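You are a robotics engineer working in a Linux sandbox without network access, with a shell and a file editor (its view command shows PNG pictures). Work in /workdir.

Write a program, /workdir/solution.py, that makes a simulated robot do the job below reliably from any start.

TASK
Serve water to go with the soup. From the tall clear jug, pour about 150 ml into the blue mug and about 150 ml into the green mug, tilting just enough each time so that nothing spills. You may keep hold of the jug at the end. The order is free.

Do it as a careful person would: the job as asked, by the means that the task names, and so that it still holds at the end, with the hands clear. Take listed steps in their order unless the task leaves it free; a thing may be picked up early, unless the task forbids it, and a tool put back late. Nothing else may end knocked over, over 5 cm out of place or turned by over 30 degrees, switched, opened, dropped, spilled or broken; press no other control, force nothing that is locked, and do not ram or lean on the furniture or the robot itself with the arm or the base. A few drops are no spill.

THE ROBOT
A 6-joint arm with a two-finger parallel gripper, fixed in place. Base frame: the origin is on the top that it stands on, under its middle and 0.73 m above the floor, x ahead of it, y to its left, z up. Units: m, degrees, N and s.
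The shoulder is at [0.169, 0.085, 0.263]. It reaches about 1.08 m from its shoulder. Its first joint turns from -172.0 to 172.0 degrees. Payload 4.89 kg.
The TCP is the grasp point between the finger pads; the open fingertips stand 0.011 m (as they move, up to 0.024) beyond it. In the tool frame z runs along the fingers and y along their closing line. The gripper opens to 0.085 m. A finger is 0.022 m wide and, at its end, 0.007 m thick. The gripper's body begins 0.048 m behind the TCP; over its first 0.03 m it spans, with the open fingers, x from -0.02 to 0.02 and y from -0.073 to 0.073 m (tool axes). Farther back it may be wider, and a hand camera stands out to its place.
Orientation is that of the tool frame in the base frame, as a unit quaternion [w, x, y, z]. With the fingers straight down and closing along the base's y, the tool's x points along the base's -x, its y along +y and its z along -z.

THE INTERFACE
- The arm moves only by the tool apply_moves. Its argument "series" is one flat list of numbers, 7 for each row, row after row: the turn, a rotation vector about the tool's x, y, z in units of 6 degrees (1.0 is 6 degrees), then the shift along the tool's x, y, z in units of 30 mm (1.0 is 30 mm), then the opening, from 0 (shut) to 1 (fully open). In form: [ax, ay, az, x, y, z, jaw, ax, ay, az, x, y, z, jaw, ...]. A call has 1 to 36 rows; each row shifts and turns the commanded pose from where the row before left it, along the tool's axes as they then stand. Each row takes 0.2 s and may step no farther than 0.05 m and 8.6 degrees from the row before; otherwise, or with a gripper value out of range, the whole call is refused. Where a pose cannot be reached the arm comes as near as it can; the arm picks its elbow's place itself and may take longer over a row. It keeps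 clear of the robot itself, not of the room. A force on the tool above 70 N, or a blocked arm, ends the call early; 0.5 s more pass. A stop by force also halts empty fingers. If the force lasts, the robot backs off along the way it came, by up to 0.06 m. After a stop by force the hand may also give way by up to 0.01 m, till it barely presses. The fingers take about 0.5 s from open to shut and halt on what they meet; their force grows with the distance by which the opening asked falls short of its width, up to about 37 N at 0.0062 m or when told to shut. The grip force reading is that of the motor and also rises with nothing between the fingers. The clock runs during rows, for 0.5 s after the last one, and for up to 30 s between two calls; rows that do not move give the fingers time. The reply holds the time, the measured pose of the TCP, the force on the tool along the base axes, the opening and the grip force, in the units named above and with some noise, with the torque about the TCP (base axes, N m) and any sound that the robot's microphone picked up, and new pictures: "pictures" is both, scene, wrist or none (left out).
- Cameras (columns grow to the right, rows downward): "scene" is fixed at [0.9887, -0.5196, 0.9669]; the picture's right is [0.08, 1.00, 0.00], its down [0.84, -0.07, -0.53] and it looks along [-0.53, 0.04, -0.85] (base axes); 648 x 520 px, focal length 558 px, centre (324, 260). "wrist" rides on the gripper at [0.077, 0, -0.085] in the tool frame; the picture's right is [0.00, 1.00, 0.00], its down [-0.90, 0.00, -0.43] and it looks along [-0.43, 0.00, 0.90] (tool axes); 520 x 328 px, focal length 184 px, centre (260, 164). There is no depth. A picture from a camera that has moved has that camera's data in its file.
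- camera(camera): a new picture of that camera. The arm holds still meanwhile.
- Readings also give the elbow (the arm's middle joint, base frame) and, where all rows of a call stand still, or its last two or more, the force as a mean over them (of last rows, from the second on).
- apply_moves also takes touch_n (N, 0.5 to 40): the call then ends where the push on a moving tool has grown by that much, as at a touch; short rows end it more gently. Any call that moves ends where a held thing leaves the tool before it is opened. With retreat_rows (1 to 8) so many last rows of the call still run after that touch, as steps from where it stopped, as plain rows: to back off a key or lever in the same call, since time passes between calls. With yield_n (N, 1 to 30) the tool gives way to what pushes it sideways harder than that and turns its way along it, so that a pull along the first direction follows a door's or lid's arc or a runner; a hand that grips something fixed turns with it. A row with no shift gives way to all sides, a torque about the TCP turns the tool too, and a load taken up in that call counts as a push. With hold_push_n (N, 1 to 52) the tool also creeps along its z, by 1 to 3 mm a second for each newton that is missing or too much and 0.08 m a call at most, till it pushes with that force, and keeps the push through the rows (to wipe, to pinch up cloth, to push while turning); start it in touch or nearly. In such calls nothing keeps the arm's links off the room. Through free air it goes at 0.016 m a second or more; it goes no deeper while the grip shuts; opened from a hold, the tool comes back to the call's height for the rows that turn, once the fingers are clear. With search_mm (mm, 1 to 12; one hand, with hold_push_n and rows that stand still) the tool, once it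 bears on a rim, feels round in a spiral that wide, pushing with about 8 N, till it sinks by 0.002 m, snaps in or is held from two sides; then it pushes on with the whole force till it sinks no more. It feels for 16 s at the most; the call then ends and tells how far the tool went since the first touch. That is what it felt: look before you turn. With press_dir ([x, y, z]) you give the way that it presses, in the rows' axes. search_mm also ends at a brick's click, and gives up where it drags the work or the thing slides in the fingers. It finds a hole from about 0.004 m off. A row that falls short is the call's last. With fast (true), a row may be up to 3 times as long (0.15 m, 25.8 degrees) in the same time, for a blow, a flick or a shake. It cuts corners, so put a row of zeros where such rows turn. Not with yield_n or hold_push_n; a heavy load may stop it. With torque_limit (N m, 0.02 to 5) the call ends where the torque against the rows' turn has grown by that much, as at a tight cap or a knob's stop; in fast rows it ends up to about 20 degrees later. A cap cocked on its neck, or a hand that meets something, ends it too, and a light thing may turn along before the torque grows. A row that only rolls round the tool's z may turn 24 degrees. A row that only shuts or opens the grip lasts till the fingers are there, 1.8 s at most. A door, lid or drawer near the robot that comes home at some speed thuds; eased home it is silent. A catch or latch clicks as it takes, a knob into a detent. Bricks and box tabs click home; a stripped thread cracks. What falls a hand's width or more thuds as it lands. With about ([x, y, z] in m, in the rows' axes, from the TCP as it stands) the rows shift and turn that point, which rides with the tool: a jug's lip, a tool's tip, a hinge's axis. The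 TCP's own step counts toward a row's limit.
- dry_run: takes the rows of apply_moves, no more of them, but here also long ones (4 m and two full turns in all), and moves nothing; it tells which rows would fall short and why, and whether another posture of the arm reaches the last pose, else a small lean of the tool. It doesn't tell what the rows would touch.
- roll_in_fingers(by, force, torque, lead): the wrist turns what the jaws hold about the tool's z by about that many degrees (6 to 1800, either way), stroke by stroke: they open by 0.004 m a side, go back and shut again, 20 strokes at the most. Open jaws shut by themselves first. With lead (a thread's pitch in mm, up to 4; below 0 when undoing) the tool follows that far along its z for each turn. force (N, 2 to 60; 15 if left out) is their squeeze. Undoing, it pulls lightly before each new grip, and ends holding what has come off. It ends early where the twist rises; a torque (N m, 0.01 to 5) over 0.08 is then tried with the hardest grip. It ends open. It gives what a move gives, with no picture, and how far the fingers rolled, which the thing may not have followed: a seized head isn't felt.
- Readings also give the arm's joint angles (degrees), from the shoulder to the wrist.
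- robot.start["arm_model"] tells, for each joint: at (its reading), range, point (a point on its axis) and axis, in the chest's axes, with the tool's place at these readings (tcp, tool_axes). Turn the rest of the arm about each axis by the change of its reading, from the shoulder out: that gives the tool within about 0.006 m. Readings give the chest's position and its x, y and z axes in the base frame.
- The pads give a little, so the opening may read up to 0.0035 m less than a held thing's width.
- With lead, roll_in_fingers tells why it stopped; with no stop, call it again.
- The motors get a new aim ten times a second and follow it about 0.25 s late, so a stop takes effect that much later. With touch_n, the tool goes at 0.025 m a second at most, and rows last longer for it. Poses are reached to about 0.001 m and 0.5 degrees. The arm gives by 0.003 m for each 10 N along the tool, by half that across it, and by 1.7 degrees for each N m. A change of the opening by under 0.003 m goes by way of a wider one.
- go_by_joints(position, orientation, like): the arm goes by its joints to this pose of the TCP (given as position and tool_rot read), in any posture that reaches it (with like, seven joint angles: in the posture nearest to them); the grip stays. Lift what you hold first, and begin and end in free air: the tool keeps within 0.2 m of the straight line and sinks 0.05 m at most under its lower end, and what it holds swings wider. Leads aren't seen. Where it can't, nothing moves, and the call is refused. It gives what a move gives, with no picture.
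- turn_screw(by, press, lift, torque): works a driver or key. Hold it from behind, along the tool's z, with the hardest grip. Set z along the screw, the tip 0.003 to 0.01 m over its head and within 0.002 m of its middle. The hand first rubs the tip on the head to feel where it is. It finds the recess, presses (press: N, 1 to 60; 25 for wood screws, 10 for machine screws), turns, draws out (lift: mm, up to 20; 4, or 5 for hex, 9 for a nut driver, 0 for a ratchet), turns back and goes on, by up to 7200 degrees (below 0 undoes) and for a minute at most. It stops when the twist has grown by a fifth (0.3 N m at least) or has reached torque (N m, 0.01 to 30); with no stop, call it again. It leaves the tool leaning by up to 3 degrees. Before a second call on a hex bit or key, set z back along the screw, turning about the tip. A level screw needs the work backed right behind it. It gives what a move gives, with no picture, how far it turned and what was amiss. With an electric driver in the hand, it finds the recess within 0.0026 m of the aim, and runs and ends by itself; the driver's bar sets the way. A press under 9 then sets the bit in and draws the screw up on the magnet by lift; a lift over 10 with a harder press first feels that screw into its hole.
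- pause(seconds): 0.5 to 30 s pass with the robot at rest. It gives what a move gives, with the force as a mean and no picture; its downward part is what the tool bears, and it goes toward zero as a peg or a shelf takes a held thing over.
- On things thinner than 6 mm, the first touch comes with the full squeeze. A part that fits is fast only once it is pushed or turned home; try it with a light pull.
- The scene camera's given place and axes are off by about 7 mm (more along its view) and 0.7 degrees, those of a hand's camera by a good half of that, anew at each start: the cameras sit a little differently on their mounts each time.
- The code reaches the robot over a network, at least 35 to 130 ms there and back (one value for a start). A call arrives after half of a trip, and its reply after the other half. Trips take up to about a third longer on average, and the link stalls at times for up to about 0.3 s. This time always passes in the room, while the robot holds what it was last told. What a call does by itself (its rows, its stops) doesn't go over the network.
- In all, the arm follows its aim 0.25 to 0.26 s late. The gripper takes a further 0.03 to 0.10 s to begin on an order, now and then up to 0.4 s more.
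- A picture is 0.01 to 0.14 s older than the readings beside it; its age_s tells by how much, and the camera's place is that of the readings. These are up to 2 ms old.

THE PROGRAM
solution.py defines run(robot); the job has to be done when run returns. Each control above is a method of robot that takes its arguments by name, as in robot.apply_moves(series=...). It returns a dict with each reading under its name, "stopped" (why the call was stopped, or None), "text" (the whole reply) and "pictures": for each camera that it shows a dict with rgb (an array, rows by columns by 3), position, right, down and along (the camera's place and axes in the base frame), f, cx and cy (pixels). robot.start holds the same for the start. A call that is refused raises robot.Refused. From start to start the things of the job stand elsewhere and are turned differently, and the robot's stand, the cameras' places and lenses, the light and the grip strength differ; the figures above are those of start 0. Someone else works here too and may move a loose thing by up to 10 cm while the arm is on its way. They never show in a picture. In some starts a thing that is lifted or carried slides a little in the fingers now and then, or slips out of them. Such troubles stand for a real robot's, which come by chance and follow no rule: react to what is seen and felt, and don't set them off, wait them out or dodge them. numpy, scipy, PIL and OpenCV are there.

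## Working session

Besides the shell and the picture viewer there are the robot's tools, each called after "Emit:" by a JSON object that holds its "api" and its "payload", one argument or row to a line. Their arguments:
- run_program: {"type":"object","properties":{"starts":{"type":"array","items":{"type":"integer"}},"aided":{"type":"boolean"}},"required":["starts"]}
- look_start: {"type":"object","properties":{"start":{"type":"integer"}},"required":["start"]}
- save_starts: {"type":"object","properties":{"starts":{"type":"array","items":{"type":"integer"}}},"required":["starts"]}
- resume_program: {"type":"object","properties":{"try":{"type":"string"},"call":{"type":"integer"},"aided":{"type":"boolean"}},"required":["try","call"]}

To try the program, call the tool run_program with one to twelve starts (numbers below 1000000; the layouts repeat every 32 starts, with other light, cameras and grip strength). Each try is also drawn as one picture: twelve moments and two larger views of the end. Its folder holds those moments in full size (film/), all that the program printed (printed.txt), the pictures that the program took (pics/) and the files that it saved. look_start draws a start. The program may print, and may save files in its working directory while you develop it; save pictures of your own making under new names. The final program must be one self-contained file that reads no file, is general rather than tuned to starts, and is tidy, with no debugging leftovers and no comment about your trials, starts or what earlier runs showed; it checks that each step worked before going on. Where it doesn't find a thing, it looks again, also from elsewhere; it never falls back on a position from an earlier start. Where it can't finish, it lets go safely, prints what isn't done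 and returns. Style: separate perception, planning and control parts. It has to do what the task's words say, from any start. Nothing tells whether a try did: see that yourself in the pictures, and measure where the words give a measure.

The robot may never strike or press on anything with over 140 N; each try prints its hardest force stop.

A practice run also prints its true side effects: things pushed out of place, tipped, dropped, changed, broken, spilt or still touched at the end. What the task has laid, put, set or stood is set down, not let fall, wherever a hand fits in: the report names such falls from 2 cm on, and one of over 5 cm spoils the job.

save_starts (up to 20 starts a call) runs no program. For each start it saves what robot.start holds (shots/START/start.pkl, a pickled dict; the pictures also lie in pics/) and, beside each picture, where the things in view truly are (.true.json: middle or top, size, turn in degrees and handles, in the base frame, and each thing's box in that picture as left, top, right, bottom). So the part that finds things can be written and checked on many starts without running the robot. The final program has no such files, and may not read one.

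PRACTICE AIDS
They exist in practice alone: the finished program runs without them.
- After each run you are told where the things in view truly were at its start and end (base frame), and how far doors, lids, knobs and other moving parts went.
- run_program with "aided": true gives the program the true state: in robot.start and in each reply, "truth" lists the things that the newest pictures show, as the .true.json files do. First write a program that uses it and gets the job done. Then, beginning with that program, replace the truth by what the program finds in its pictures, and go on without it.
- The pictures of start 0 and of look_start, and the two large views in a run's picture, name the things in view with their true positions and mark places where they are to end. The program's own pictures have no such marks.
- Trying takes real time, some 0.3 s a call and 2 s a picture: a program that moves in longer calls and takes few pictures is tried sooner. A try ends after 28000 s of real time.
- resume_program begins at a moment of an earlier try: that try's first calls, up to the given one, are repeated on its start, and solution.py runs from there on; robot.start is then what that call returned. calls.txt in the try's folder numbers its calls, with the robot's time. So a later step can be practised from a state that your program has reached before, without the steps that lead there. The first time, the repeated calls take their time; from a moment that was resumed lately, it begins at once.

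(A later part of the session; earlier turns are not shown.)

```bash
cd /workdir && ls && wc -l src/*.py dev/*.py && cat src/10_geometry.py src/20_camera.py
```

```text
dev
pics
runs
shots
solution.py
src
start0
v
   250 src/10_geometry.py
   148 src/20_camera.py
   159 src/22_things.py
   116 src/24_world.py
   382 src/30_planning.py
    92 src/40_control.py
   289 src/50_job.py
    13 dev/a1.py
    12 dev/a2.py
    49 dev/base.py
    23 dev/e1.py
    24 dev/e2.py
    28 dev/e3.py
     3 dev/e4.py
    10 dev/e5.py
    41 dev/e6.py
    64 dev/e7.py
    67 dev/e8.py
    26 dev/e9.py
    53 dev/exp.py
    29 dev/head.py
    26 dev/kin.py
    17 dev/lay.py
    46 dev/lib.py
     9 dev/p1.py
    11 dev/p10.py
    18 dev/p2.py
    34 dev/p3.py
    21 dev/p4.py
    15 dev/p5.py
    10 dev/p6.py
    12 dev/p7.py
     8 dev/p8.py
    16 dev/p9.py
    15 dev/q1.py
    21 dev/q2.py
    29 dev/q3.py
    45 dev/q4.py
    13 dev/t1.py
    16 dev/t2.py
    13 dev/t3.py
    48 dev/tail.py
     9 dev/v1.py
    21 dev/vis.py
  2351 total
"""Pour about 150 ml of water from the jug into the blue mug and into the green mug.

The filled jug is too heavy to be pinched across its handle: it would swing round between the pads.
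So the hand comes from the side and clamps the handle with one finger through its loop, and the jug
is carried tilted, where it nearly balances in that grip.  The amount poured is weighed at the wrist.

Parts: geometry and models, perception, planning, control, and the job itself.
Lengths are in metres, angles in degrees and volumes in millilitres unless a name says otherwise.
"""
import itertools
from dataclasses import dataclass, replace
from functools import cached_property

import cv2
import numpy as np
from scipy import ndimage
from scipy.optimize import least_squares, minimize
from scipy.spatial.transform import Rotation, Slerp

# ======================================================================================================
# Geometry and models
# ======================================================================================================

X, Y, Z = np.eye(3)
COLOURS = ("blue", "green")
PORTION = 150.0
NEWTONS_PER_ML = 0.00981


def unit(v):
    return v / np.linalg.norm(v, axis=-1, keepdims=True)


def wrap(degrees):
    return (degrees + 180.0) % 360.0 - 180.0


def heading(degrees):
    """Level unit vectors that point in these directions."""
    a = np.radians(degrees)
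    return np.stack([np.cos(a), np.sin(a), np.zeros_like(a)], axis=-1)


def bearing(v):
    return np.degrees(np.arctan2(v[..., 1], v[..., 0]))


def turn(axis, degrees):
    """4x4 rotations about an axis through the origin, one for each angle."""
    a = np.radians(np.asarray(degrees, float))[..., None, None]
    k = np.zeros((4, 4))
    k[:3, :3] = np.cross(np.eye(3), axis)
    return np.eye(4) + np.sin(a) * k + (1 - np.cos(a)) * (k @ k)


def shift(v):
    """4x4 translations, one for each vector."""
    v = np.asarray(v, float)
    pose = np.broadcast_to(np.eye(4), v.shape[:-1] + (4, 4)).copy()
    pose[..., :3, 3] = v
    return pose


def frame(origin, z, x):
    """The pose with this z axis whose x axis is as near to x as can be."""
    z = unit(z)
    x = unit(x - z * (x @ z))
    pose = shift(origin)
    pose[:3, :3] = np.column_stack([x, np.cross(z, x), z])
    return pose


def place(pose, points):
    """Points (n, 3) given in the poses' own axes, in the outer frame."""
    return points @ np.swapaxes(pose[..., :3, :3], -1, -2) + pose[..., None, :3, 3]


def rotation_between(a, b):
    """The rotation vector (degrees, in the axes of a) that takes pose a to pose b."""
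    return Rotation.from_matrix(a[:3, :3].T @ b[:3, :3]).as_rotvec(degrees=True)


def ease(n):
    """n fractions from just over 0 to 1 that start and end slowly."""
    return (1 - np.cos(np.pi * np.arange(1, n + 1) / n)) / 2


def along(poses, marks, wanted):
    """Poses between the given ones, which stand at rising marks, at the wanted marks."""
    poses, wanted = np.asarray(poses), np.clip(wanted, marks[0], marks[-1])
    between = shift(np.stack([np.interp(wanted, marks, x) for x in poses[:, :3, 3].T], axis=-1))
    between[..., :3, :3] = Slerp(marks, Rotation.from_matrix(poses[:, :3, :3]))(wanted).as_matrix()
    return between


def tilt_of(pose):
    return np.degrees(np.arccos(np.clip(pose[2, 2], -1, 1)))


def ring(radius, z, n):
    return heading(np.arange(n) * 360.0 / n) * radius + z * Z


class Jug:
    """The jug's shape.  Its frame: origin under the body's axis, x toward the handle, z up."""
    HEIGHT = 0.21
    FOOT = 0.0505           # radius of the edge that it stands on
    WALL = np.array([(0.000, FOOT), (0.006, 0.055), (0.020, 0.058), (0.050, 0.0595), (0.090, 0.0575),
                     (0.130, 0.053), (0.170, 0.049), (0.210, 0.050)])            # height, radius
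    STRAP = np.array([(0.064, 0.186), (0.081, 0.181), (0.095, 0.169), (0.1035, 0.155), (0.105, 0.140),
                      (0.1005, 0.118), (0.092, 0.098), (0.082, 0.078), (0.068, 0.064)])  # x, z of its middle
    LIP = np.array([-0.0635, 0.0, HEIGHT])
    RIM_RADIUS = 0.0486
    RIM_Z = 0.2095
    EMPTY_WEIGHT = 8.35     # N
    ML_PER_DEGREE = 34.0    # what runs out for each degree of further tilt

    @staticmethod
    def spilling_tilt(volume):
        """The tilt at which this much water reaches the lip."""
        return 86.7 - volume / Jug.ML_PER_DEGREE

    @staticmethod
    def rim(n, grown=0.0):
        """Points round the rim: a circle that is drawn out to the spout."""
        angle = np.arange(n) * 360.0 / n
        radius = Jug.RIM_RADIUS + grown + 0.013 * np.exp(-((angle - 180.0) / 20.7) ** 2)
        return heading(angle) * radius[:, None] + Jug.RIM_Z * Z

    @staticmethod
    def hull():
        """Points on the outside, as spheres (x, y, z, radius)."""
        heights = np.linspace(0, Jug.HEIGHT, 8)
        rings = [ring(np.interp(z, *Jug.WALL.T), z, 12) for z in heights]
        points = np.vstack(rings + [Jug.LIP])
        strap = np.insert(Jug.STRAP[::2], 1, 0.0, axis=1)
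        return np.vstack([np.c_[points, np.zeros(len(points))], np.c_[strap, np.full(len(strap), 0.012)]])

    @staticmethod
    def depth(tilt):
        """How far the jug's lowest point lies under its origin when it is tilted toward the spout."""
        a = np.radians(np.asarray(tilt, float))[..., None]
        return np.max(Jug.WALL[:, 1] * np.sin(a) - Jug.WALL[:, 0] * np.cos(a), axis=-1)


class Mug:
    RADIUS = 0.039
    HEIGHT = 0.095
    REACH = 0.078           # from its axis to the end of its handle
    LOOP = np.array([(0.052, 0, 0.085), (0.060, 0, 0.080), (0.068, 0, 0.071), (0.072, 0, 0.060),
                     (0.068, 0, 0.046), (0.060, 0, 0.034)])     # points on its handle


class Tumbler:
    RADIUS = 0.039
    HEIGHT = 0.092


def chain(start, end, radius, n):
    """n spheres in a row."""
    return np.c_[np.linspace(start, end, n), np.full(n, radius)]


HANGING, LEVEL = "hanging", "level"


class ArmModel:
    """Kinematics and outline of the six-joint arm, with the link lengths that the robot reports."""
    HAND = np.vstack([
        chain((0, 0, -0.26), (0, 0, -0.10), 0.043, 7),             # last link and the gripper's base
        chain((0, -0.052, -0.062), (0, 0.052, -0.062), 0.024, 5),  # knuckles
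        [(0.080, 0, -0.097, 0.026), (0.050, 0, -0.110, 0.016),     # camera and its bracket
         (-0.050, 0, -0.098, 0.026)]])                             # box on the other side
    FINGERS = np.vstack([chain((0, s * 0.038, -0.035), (0, s * 0.026, 0.012), 0.014, 3) for s in (-1, 1)])
    PLATE = np.array([(-0.115, -0.240, 0.0), (0.160, 0.115, 0.112)])      # corners of the stand
    MAST = (-0.080, -0.185, 0.035)                                        # x, y, radius

    def __init__(self, start):
        model = start["arm_model"]
        points, axes = np.array(model["point"]), np.array(model["axis"])

        def across(v, axis):
            return np.linalg.norm(np.cross(v, axis))

        self.shoulder = np.array(start["chest position"]) + points[0]
        self.upper = across(points[3] - points[1], axes[1])
        self.fore = across(points[4] - points[3], axes[1])
        self.side = (points[5] - points[0]) @ axes[1]
        self.link = across(points[6] - points[5], axes[6])
        self.hand = (np.array(model["tcp"]) - points[5]) @ axes[6]
        self.limits = np.delete(np.array(model["range"]), 2, axis=0)

    def joints(self, poses, branch):
        """Joint angles for tool poses, NaN out of reach.

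        The branch is HANGING for a hand that points down, or LEVEL for a level hand under the wrist's link.
        """
        wrist = poses[..., :3, 3] - self.hand * poses[..., :3, 2] - self.shoulder
        with np.errstate(invalid="ignore"):
            out = np.sqrt(wrist[..., 0] ** 2 + wrist[..., 1] ** 2 - self.side ** 2)
            q1 = bearing(wrist) - np.degrees(np.arctan2(self.side, out))
            m = turn(Z, -q1) @ poses @ turn(Y, 180.0)
            if branch == LEVEL:
                q5, pitch = np.degrees(np.arctan2(m[..., 0, 2], -m[..., 1, 2])), np.full(q1.shape, np.pi / 2)
            else:
                q5, pitch = np.degrees(np.arccos(np.clip(-m[..., 1, 2], -1, 1))), np.arctan2(m[..., 0, 2], m[..., 2, 2])
            q6 = -bearing((turn(X, q5 - 90.0) @ turn(Y, -np.degrees(pitch)) @ m)[..., 0])
            a, b = out - self.link * np.cos(pitch), wrist[..., 2] + self.link * np.sin(pitch)
            q3 = np.arccos((a * a + b * b - self.upper ** 2 - self.fore ** 2) / (2 * self.upper * self.fore))
            q2 = np.arctan2(a, b) - np.arctan2(self.fore * np.sin(q3), self.upper + self.fore * np.cos(q3))
            q4 = (np.degrees(q2 + q3 - pitch) - self.limits[3, 0]) % 360.0 + self.limits[3, 0]
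        return np.stack([q1, np.degrees(q2), np.degrees(q3), q4, q5, q6], axis=-1)

    def _links(self, q):
        """The frames of the upper arm, forearm, wrist and tool."""
        upper = shift(self.shoulder) @ turn(Z, q[..., 0]) @ turn(Y, q[..., 1])
        fore = upper @ shift(self.upper * Z) @ turn(Y, q[..., 2])
        wrist = fore @ shift(self.fore * Z + self.side * Y) @ turn(Y, -q[..., 3])
        tool = (wrist @ shift(self.link * X) @ turn(X, 90.0 - q[..., 4]) @ turn(Z, -q[..., 5])
                @ turn(Y, 180.0) @ shift(self.hand * Z))
        return upper, fore, wrist, tool

    def tool(self, q):
        return self._links(q)[-1]

    def spheres(self, q):
        """Spheres (..., n, 4) that cover the upper arm, the forearm, the wrist and the hand."""
        shapes = (chain((0, 0.135, 0), (0, 0.135, self.upper), 0.062, 8),
                  np.vstack([[(0, 0.01, 0, 0.066)], chain((0, 0.007, 0.06), (0, 0.007, self.fore), 0.043, 9)]),
                  np.vstack([chain((0, -0.155, 0), (0, -0.04, 0), 0.045, 4),
                             chain((-0.02, 0, 0), (0.06, 0, 0), 0.044, 3)]),
                  np.vstack([self.HAND, self.FINGERS]))
        return [carry_spheres(link, shape) for link, shape in zip(self._links(q), shapes)]


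def carry_spheres(poses, spheres):
    centres = place(poses, spheres[..., :3])
    return np.concatenate([centres, np.broadcast_to(spheres[..., 3:], centres.shape[:-1] + (1,))], axis=-1)


def joint_readings(reply):
    return np.delete(np.array(reply["joint angles"], float), 2)


def tool_pose(reply):
    pose = shift(reply["position"])
    pose[:3, :3] = Rotation.from_quat(np.roll(reply["tool_rot"], -1)).as_matrix()
    return pose




# ======================================================================================================
# Perception
# ======================================================================================================

class View:
    """A picture and its camera's pose: x to the picture's right, y down, z along the line of sight."""

    def __init__(self, name, picture, mount=np.eye(4)):
        self.name = name
        self.rgb = np.asarray(picture["rgb"], np.float32)
        self.stated = frame(picture["position"], np.array(picture["along"]), np.array(picture["right"]))
        self.pose = self.stated @ mount
        self.focal = picture["f"]
        self.centre = np.array([picture["cx"], picture["cy"]]) - 0.5
        self.value = self.rgb.max(axis=2)
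        self.open = self._clear_of_fingers() if name == "wrist" else np.ones(self.value.shape, np.float32)

    @property
    def eye(self):
        return self.pose[:3, 3]

    def _clear_of_fingers(self):
        """1 except on and beside the dark shapes that reach into the picture from below."""
        dark = ndimage.binary_opening(self.value < 0.4 * np.percentile(self.value, 80), iterations=2)
        dark[:int(self.centre[1])] = False
        parts, _ = ndimage.label(dark)
        fingers = np.isin(parts, parts[-4][parts[-4] > 0])
        return (ndimage.distance_transform_edt(~fingers) > 5).astype(np.float32)

    def hide(self, spheres):
        """Leaves out of account what lies behind these spheres."""
        depths = (spheres[:, :3] - self.eye) @ self.pose[:3, 2]
        for pixel, radius, depth in zip(self.project(spheres[:, :3]), spheres[:, 3], depths):
            if depth > radius:
                cv2.circle(self.open, tuple(map(int, pixel.round())), int(1.1 * self.focal * radius / depth) + 2, 0, -1)

    def project(self, points):
        local = (points - self.eye) @ self.pose[:3, :3]
        depth = np.where(local[..., 2:] > 0.005, local[..., 2:], 1e-6)
        return np.clip(self.centre + self.focal * local[..., :2] / depth, -9999, 9999)

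    def sample(self, image, points):
        """The image's values where the points are seen; 0 outside the picture."""
        pixels = self.project(points).astype(np.float32)
        flat = pixels.reshape(-1, 2)
        padded = np.resize(flat, (len(flat) // 1000 + 1, 1000, 2))
        values = cv2.remap(image, padded, None, cv2.INTER_LINEAR)
        return values.reshape((-1,) + image.shape[2:])[:len(flat)].reshape(pixels.shape[:-1] + image.shape[2:])

    @cached_property
    def pattern(self):
        """Brightness in which the cloth's print stands out."""
        return self.rgb[..., 1].copy()

    @cached_property
    def dark_lines(self):
        """0 to 1: how much a pixel lies on a thin dark line, as a glass rim shows."""
        value = cv2.GaussianBlur(self.value, (0, 0), 0.6)
        around = cv2.morphologyEx(value, cv2.MORPH_CLOSE, cv2.getStructuringElement(cv2.MORPH_ELLIPSE, (7, 7)))
        return np.tanh(3.0 * (around - value) / (around + 25.0)) * self.open

    @cached_property
    def colours(self):
        """0 to 1 for each mug: how much a pixel has its colour, once the light's tint is taken out."""
        white = np.percentile(self.rgb[::4, ::4], 90, axis=(0, 1))
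        r, g, b = np.moveaxis(self.rgb * (white.max() / white), 2, 0)
        purity = {"blue": (b - np.maximum(r, g)) / (b + 10), "green": (g - np.maximum(r, b)) / (g + 10)}
        return {name: np.clip((p - 0.14) / 0.14, 0, 1).astype(np.float32) * self.open for name, p in purity.items()}


class Grid:
    """Square cells on a level plane."""

    def __init__(self, low, high, cell):
        self.low, self.cell = np.array(low[:2], float), cell
        x, y = np.meshgrid(np.arange(low[0], high[0], cell), np.arange(low[1], high[1], cell), indexing="ij")
        self.points = np.stack([x, y, np.zeros_like(x)], axis=-1)
        self.shape = x.shape

    @classmethod
    def around(cls, centre, reach, cell):
        return cls(centre - reach, centre + reach, cell)

    def index(self, points):
        """Fractional cell indices (2, ...) of points."""
        return np.moveaxis((points[..., :2] - self.low) / self.cell, -1, 0)


def small_motion(v):
    """The poses for shifts v[..., :3] and rotation vectors v[..., 3:] (degrees)."""
    pose = shift(v[..., :3])
    pose[..., :3, :3] = Rotation.from_rotvec(v[..., 3:], degrees=True).as_matrix()
    return pose


def peak_of(scores):
    """The place of an array's largest value, to a fraction of a cell, or None if it lies at the border."""
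    i, j = np.unravel_index(np.argmax(scores), scores.shape)
    if not (0 < i < scores.shape[0] - 1 and 0 < j < scores.shape[1] - 1):
        return None
    before, after = scores[[i - 1, i], [j, j - 1]], scores[[i + 1, i], [j, j + 1]]
    return np.array([i, j]) + 0.5 * (before - after) / (before + after - 2 * scores[i, j] - 1e-9)


def cloth_matches(views, grid, half=16, search=16):
    """Patches of the table's top that two views share: (first view, second view, where each puts it)."""
    plans = [view.sample(view.pattern, grid.points) for view in views]
    usable = [ndimage.minimum_filter(view.sample(view.open, grid.points), 2 * half) > 0.5 for view in views]
    reach = half + search
    spots = itertools.product(*(range(reach, n - reach, 2 * half) for n in grid.shape))
    for (i, j), (a, b) in itertools.product(spots, itertools.combinations(range(len(views)), 2)):
        patch = plans[a][i - half:i + half, j - half:j + half]
        if not (usable[a][i, j] and usable[b][i, j]) or patch.std() < 5:
            continue
        scores = cv2.matchTemplate(plans[b][i - reach:i + reach, j - reach:j + reach], patch, cv2.TM_CCOEFF_NORMED)
        peak = peak_of(scores)
        if peak is not None and scores.max() > 0.75:
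            yield a, b, grid.points[i, j], grid.points[i, j] + np.r_[(peak - search) * grid.cell, 0]


def calibrate(views, grid):
    """Each camera's error on its mount, found by making all views agree on the table's top."""
    names = sorted({view.name for view in views})
    matches = list(cloth_matches(views, grid))
    if len(matches) < 30:
        return {name: np.eye(4) for name in names}
    first, second, here, there = map(np.array, zip(*matches))
    stated = np.array([view.stated for view in views])
    poses = np.array([view.pose for view in views])
    camera = np.array([names.index(view.name) for view in views])
    rays = [np.einsum("nji,nj->ni", poses[k, :3, :3], p - poses[k, :3, 3]) for k, p in ((first, here), (second, there))]
    spread = np.tile([0.006] * 3 + [0.6] * 3, len(names))

    def mounts(v):
        return small_motion((v * spread).reshape(-1, 6))

    def misfit(v):
        trial = stated @ mounts(v)[camera]
        hits = []
        for k, ray in zip((first, second), rays):
            way, eye = np.einsum("nij,nj->ni", trial[k, :3, :3], ray), trial[k, :3, 3]
            hits.append((eye - way * eye[:, 2:] / way[:, 2:])[:, :2])
        return np.r_[(hits[0] - hits[1]).ravel() / 0.001, v]

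    rough = least_squares(misfit, np.zeros(len(spread)), loss="soft_l1").x
    return dict(zip(names, mounts(least_squares(misfit, rough, loss="cauchy").x)))
```

```bash
cd /workdir && cat src/22_things.py src/24_world.py
```

```text
def polish(score, start, steps):
    """The parameters near start at which score is greatest, and that score."""
    start, steps = np.array(start, float), np.array(steps, float)
    simplex = np.vstack([np.zeros(len(start)), np.eye(len(start))])
    best = minimize(lambda v: -score(start + v * steps), simplex[0], method="Nelder-Mead",
                    options={"initial_simplex": simplex, "xatol": 0.03, "fatol": 1e-3})
    return start + best.x * steps, -best.fun


def summits(scores, grid, apart, count):
    """The grid's points with the highest scores that are no nearer to each other than apart."""
    tops = np.argwhere((scores == ndimage.maximum_filter(scores, int(2 * apart / grid.cell) + 1)) & (scores > 0))
    return [grid.points[tuple(top)] for top in sorted(tops, key=lambda top: -scores[tuple(top)])[:count]]


def darkness(views, points):
    """How clearly the views agree that a thin dark line runs through the points."""
    seen = sum(view.sample(view.open, points) for view in views)
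    return sum(view.sample(view.dark_lines, points) for view in views) / np.maximum(seen, 0.4 * len(views) + 0.1)


def round_rims(views, grid, radius, height, count):
    """The likeliest places of upright glasses with such a rim."""
    reach = int(radius / grid.cell) + 8
    off = np.hypot(*np.mgrid[-reach:reach + 1, -reach:reach + 1]) * grid.cell - radius
    on, near = np.exp(-(off / 0.002) ** 2), np.exp(-(off / 0.008) ** 2)
    scores = cv2.filter2D(darkness(views, grid.points + height * Z), -1, on / on.sum() - near / near.sum())
    return summits(scores, grid, 0.02, count)


def standing(x, y, yaw):
    return shift(np.stack(np.broadcast_arrays(x, y, 0.0), axis=-1)) @ turn(Z, yaw)


def rim_score(views, poses, rims):
    """How much darker the first outline is than the two that run beside it."""
    on, inside, outside = (darkness(views, place(poses, rim)).mean(axis=-1) for rim in rims)
    return on - (inside + outside) / 2


JUG_RIMS = [Jug.rim(120, grown) for grown in (0.0, -0.005, 0.005)]
TUMBLER_RIMS = [ring(Tumbler.RADIUS + grown, Tumbler.HEIGHT, 60) for grown in (0.0, -0.007, 0.007)]


def find_jug(views, grid):
    """The pose of the standing jug, told by its rim and spout, and how clear the match is."""
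    found = []
    yaws = np.arange(0.0, 360.0, 10.0)
    for centre in round_rims(views, grid, Jug.RIM_RADIUS, Jug.RIM_Z, 4):
        yaw = yaws[np.argmax(rim_score(views, standing(*centre[:2], yaws), JUG_RIMS))]
        found.append(polish(lambda v: rim_score(views, standing(*v), JUG_RIMS), (*centre[:2], yaw), (0.002, 0.002, 6)))
    if not found:
        return None, 0.0
    best, score = max(found, key=lambda item: item[1])
    return standing(*best), score


def find_tumblers(views, grid):
    centres = round_rims(views, grid, Tumbler.RADIUS, Tumbler.HEIGHT, 8)
    return [centre for centre in centres if rim_score(views, shift(centre), TUMBLER_RIMS) > 0.17]


def mug_samples():
    """Points (toward the camera, across, up) that show a mug's colour, and points round them that don't."""
    side = heading(np.linspace(-70, 70, 7))
    wall = np.vstack([side * Mug.RADIUS + z * Z for z in np.linspace(0.012, Mug.HEIGHT - 0.007, 5)])
    mouth = np.vstack([side * r + Mug.HEIGHT * Z for r in (Mug.RADIUS - 0.003, 0.02)])
    beside = [(0, s * (Mug.RADIUS + 0.005), z) for s in (-1, 1) for z in (0.01, 0.035, 0.06, 0.085)]
    return wall, mouth, np.vstack([beside, side * (Mug.RADIUS + 0.003)])


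MUG_SAMPLES = mug_samples()


def mug_score(views, colour, centres):
    """Near 1 where the views show a mug of this colour, and the share of a full view that this rests on."""
    total = weight = 0.0
    for view in views:
        toward = view.eye - centres
        slant = np.clip(3 * (np.hypot(toward[..., 0], toward[..., 1]) - Mug.RADIUS) / view.eye[2], 0, 1)
        poses = shift(centres) @ turn(Z, bearing(toward))
        shares, seen = [], []
        for samples in MUG_SAMPLES:
            points = place(poses, samples)
            seen.append(view.sample(view.open, points).mean(axis=-1))
            shares.append(view.sample(view.colours[colour], points).mean(axis=-1) / (seen[-1] + 0.01))
        share = slant * np.min(seen, axis=0)
        total, weight = total + share * (shares[0] - shares[1] - shares[2]), weight + share
    return total / np.maximum(weight, 0.25 * len(views) + 0.15), weight


def find_mug(views, colour, grid):
    """Where the mug of this colour stands, and how clear the match is."""
    likely = sum(view.sample(view.colours[colour], grid.points + Mug.HEIGHT / 2 * Z) for view in views) > 0.3
    likely = ndimage.binary_dilation(likely, iterations=int(0.03 / grid.cell))
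    scores = np.zeros(grid.shape)
    if likely.any():
        scores[likely] = mug_score(views, colour, grid.points[likely])[0]
    found = [polish(lambda v: mug_score(views, colour, np.r_[v, 0])[0], centre[:2], (0.005, 0.005))
             for centre in summits(scores, grid, 0.04, 2)]
    if not found:
        return None, 0.0
    best, score = max(found, key=lambda item: item[1])
    return np.r_[best, 0], score


def find_mug_handle(views, colour, centre):
    """The direction of this mug's handle, or None if the views leave it in doubt."""
    yaws = np.arange(0.0, 360.0, 10.0)
    points = place(standing(*centre[:2], yaws), Mug.LOOP)
    seen = sum(view.sample(view.open, points) for view in views)
    scores = (sum(view.sample(view.colours[colour], points) for view in views) / np.maximum(seen, 2)).mean(axis=-1)
    best = yaws[np.argmax(scores)]
    return best if scores.max() > 0.15 + scores[np.abs(wrap(yaws - best)) > 45].max() else None


def bare_cloth(views, grid):
    """For each view, the cells where it shows the same print as another view, and so the table's top."""
    def size(length):
        return (int(length / grid.cell) | 1,) * 2

    def blurred(image, length):
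        return cv2.GaussianBlur(image, (0, 0), length / grid.cell)

    prints = []
    for view in views:
        plan = np.log(blurred(view.sample(view.pattern, grid.points), 0.003) + 10)
        plan = np.clip(plan - blurred(plan, 0.008), -0.06, 0.06)
        plan *= cv2.erode(view.sample(view.open, grid.points), np.ones(size(0.015)))
        prints.append(plan / np.sqrt(cv2.blur(plan * plan, size(0.04)) + 0.008 ** 2))
    agreed = np.zeros((len(views),) + grid.shape, bool)
    for a, b in itertools.combinations(range(len(views)), 2):
        if np.linalg.norm(views[a].eye - views[b].eye) > 0.12:
            agreed[[a, b]] |= cv2.blur(prints[a] * prints[b], size(0.04)) > 0.62
    disc = cv2.getStructuringElement(cv2.MORPH_ELLIPSE, size(0.022))
    return [cv2.erode(cv2.morphologyEx(cells.astype(np.uint8), cv2.MORPH_CLOSE, disc), disc) for cells in agreed]


def map_table(views, fine, grid, tallest=0.17):
    """The cells known to be table, and for each cell a height that nothing opaque there stands above."""
    bare = bare_cloth(views, fine)

    def lookup(cells, points):
        return ndimage.map_coordinates(cells, fine.index(points), order=0) > 0

    seen = ndimage.binary_opening(lookup(np.sum(bare, axis=0) // 3, grid.points), iterations=1)
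    parts, count = ndimage.label(seen)
    top = parts == 1 + np.argmax(np.bincount(parts.ravel(), minlength=count + 2)[1:])
    table = np.zeros(grid.shape, np.uint8)
    if top.any():
        cv2.fillConvexPoly(table, cv2.convexHull(np.argwhere(top)[:, ::-1].astype(np.int32)), 1)
    heights = np.full(grid.shape, tallest)
    for z in np.arange(tallest - 0.01, -0.001, -0.01):
        for view, cells in zip(views, bare):
            landing = view.eye + (grid.points + z * Z - view.eye) * view.eye[2] / (view.eye[2] - z)
            heights[lookup(cells, landing)] = max(z, 0.0)
    return table > 0, heights


@dataclass
class World:
    """What has been found on the table."""
    grid: Grid
    table: np.ndarray       # the cells that are table
    clutter: np.ndarray     # for each cell the height of things other than those below
    jug: np.ndarray         # its pose while it stands
    mugs: dict              # colour: the middle of its foot
    handles: dict           # colour: the direction of its handle, where that is known
    tumblers: list
    lookout: np.ndarray     # where the fixed camera is


def clutter_of(grid, table, heights, known):
    """The heights without the known things (centre, radius), carried on beyond the part of the table in view."""
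    heights = heights.copy()
    for centre, radius in known:
        heights[np.linalg.norm(grid.points - centre, axis=-1) < radius] = 0
    beside_stand = np.all((grid.points > ArmModel.PLATE[0] - 0.04) & (grid.points < ArmModel.PLATE[1] + 0.04), axis=-1)
    heights[beside_stand] = 0
    heights = ndimage.grey_opening(heights, size=3)
    inner = ndimage.binary_erosion(table, iterations=3)
    parts, _ = ndimage.label((heights > 0) & inner)
    heights[(parts > 0) & (np.bincount(parts.ravel())[parts] * grid.cell ** 2 < 0.05 ** 2)] = 0
    return heights[tuple(ndimage.distance_transform_edt(~inner, return_distances=False, return_indices=True))]


class Eyes:
    """Turns the robot's replies into views, and keeps the world up to date with them."""
    CLEAR_JUG = 0.33        # scores from which a thing counts as found
    CLEAR_MUG = 0.25

    def __init__(self, arm):
        self.arm = arm
        self.mounts = {"scene": np.eye(4), "wrist": np.eye(4)}
        self.world = None

    def views(self, *replies):
        views = []
        for reply in replies:
            for name, picture in reply["pictures"].items():
                views.append(View(name, picture, self.mounts[name]))
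                if name == "scene":
                    views[-1].hide(np.vstack(self.arm.spheres(joint_readings(reply))))
        return views

    def glance(self, reply):
        """Roughly where the things of the job stand, from the fixed camera alone."""
        views = [view for view in self.views(reply) if view.name == "scene"]
        eye, sight = views[0].eye, views[0].pose[:3, 2]
        middle = eye - sight * eye[2] / sight[2]
        jug, score = find_jug(views, Grid.around(middle, 0.75, 0.002))
        places = [jug[:3, 3]] if score > self.CLEAR_JUG else []
        for colour in COLOURS:
            centre, score = find_mug(views, colour, Grid.around(middle, 0.75, 0.01))
            places += [centre] if score > self.CLEAR_MUG else []
        return np.mean(places or [middle], axis=0)

    def map(self, replies, middle):
        """Builds the world from pictures all over the table; returns the names of what isn't found."""
        fine, grid = Grid.around(middle, 0.72, 0.002), Grid.around(middle, 0.72, 0.01)
        self.mounts.update(calibrate(self.views(*replies), fine))
        views = self.views(*replies)
        jug, score = find_jug(views, fine)
        mugs = {colour: find_mug(views, colour, grid) for colour in COLOURS}
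        missing = ["the jug"] * int(score < self.CLEAR_JUG)
        missing += [f"the {colour} mug" for colour, (_, score) in mugs.items() if score < self.CLEAR_MUG]
        if missing:
            return missing
        mugs = {colour: centre for colour, (centre, _) in mugs.items()}
        known = [(jug[:3, 3], 0.10), (place(jug, 0.08 * X[None])[0], 0.06)] + [(at, 0.10) for at in mugs.values()]
        tumblers = [centre for centre in find_tumblers(views, fine)
                    if all(np.linalg.norm(centre - other) > 0.07 for other in [jug[:3, 3], *mugs.values()])]
        table, heights = map_table(views, fine, grid)
        clutter = clutter_of(grid, table, heights, known + [(centre, 0.075) for centre in tumblers])
        handles = {colour: find_mug_handle(views, colour, centre) for colour, centre in mugs.items()}
        lookout = next(view.eye for view in views if view.name == "scene")
        self.world = World(grid, table, clutter, jug, mugs, handles, tumblers, lookout)
        return []

    def place_jug(self, *replies):
        """Finds the standing jug anew near where it is thought to be; False if it isn't there."""
        jug, score = find_jug(self.views(*replies), Grid.around(self.world.jug[:3, 3], 0.22, 0.002))
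        if score > self.CLEAR_JUG:
            self.world = replace(self.world, jug=jug)
        return score > self.CLEAR_JUG

    def jug_has_moved(self, reply):
        """Whether these pictures show the standing jug elsewhere than it was."""
        views, known = self.views(reply), self.world.jug
        jug, score = find_jug(views, Grid.around(known[:3, 3], 0.2, 0.002))
        if score < max(self.CLEAR_JUG, rim_score(views, known, JUG_RIMS) + 0.15):
            return False
        if np.linalg.norm(jug[:3, 3] - known[:3, 3]) < 0.008:
            return False
        self.world = replace(self.world, jug=jug)
        return True

    def follow_mugs(self, reply):
        """Notes mugs that have been moved; returns the colours of those that are seen and of those that moved."""
        views, seen, moved = self.views(reply), set(), set()
        for colour, known in self.world.mugs.items():
            centre, score = find_mug(views, colour, Grid.around(known, 0.2, 0.01))
            if score < self.CLEAR_MUG:
                continue
            seen.add(colour)
            if np.linalg.norm(centre - known) > 0.012 and score > mug_score(views, colour, known)[0] + 0.2:
                moved.add(colour)
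                self.world = replace(self.world, mugs={**self.world.mugs, colour: centre},
                                     handles={**self.world.handles, colour: None})
        return seen, moved

    def hold(self, reply, last):
        return last
```

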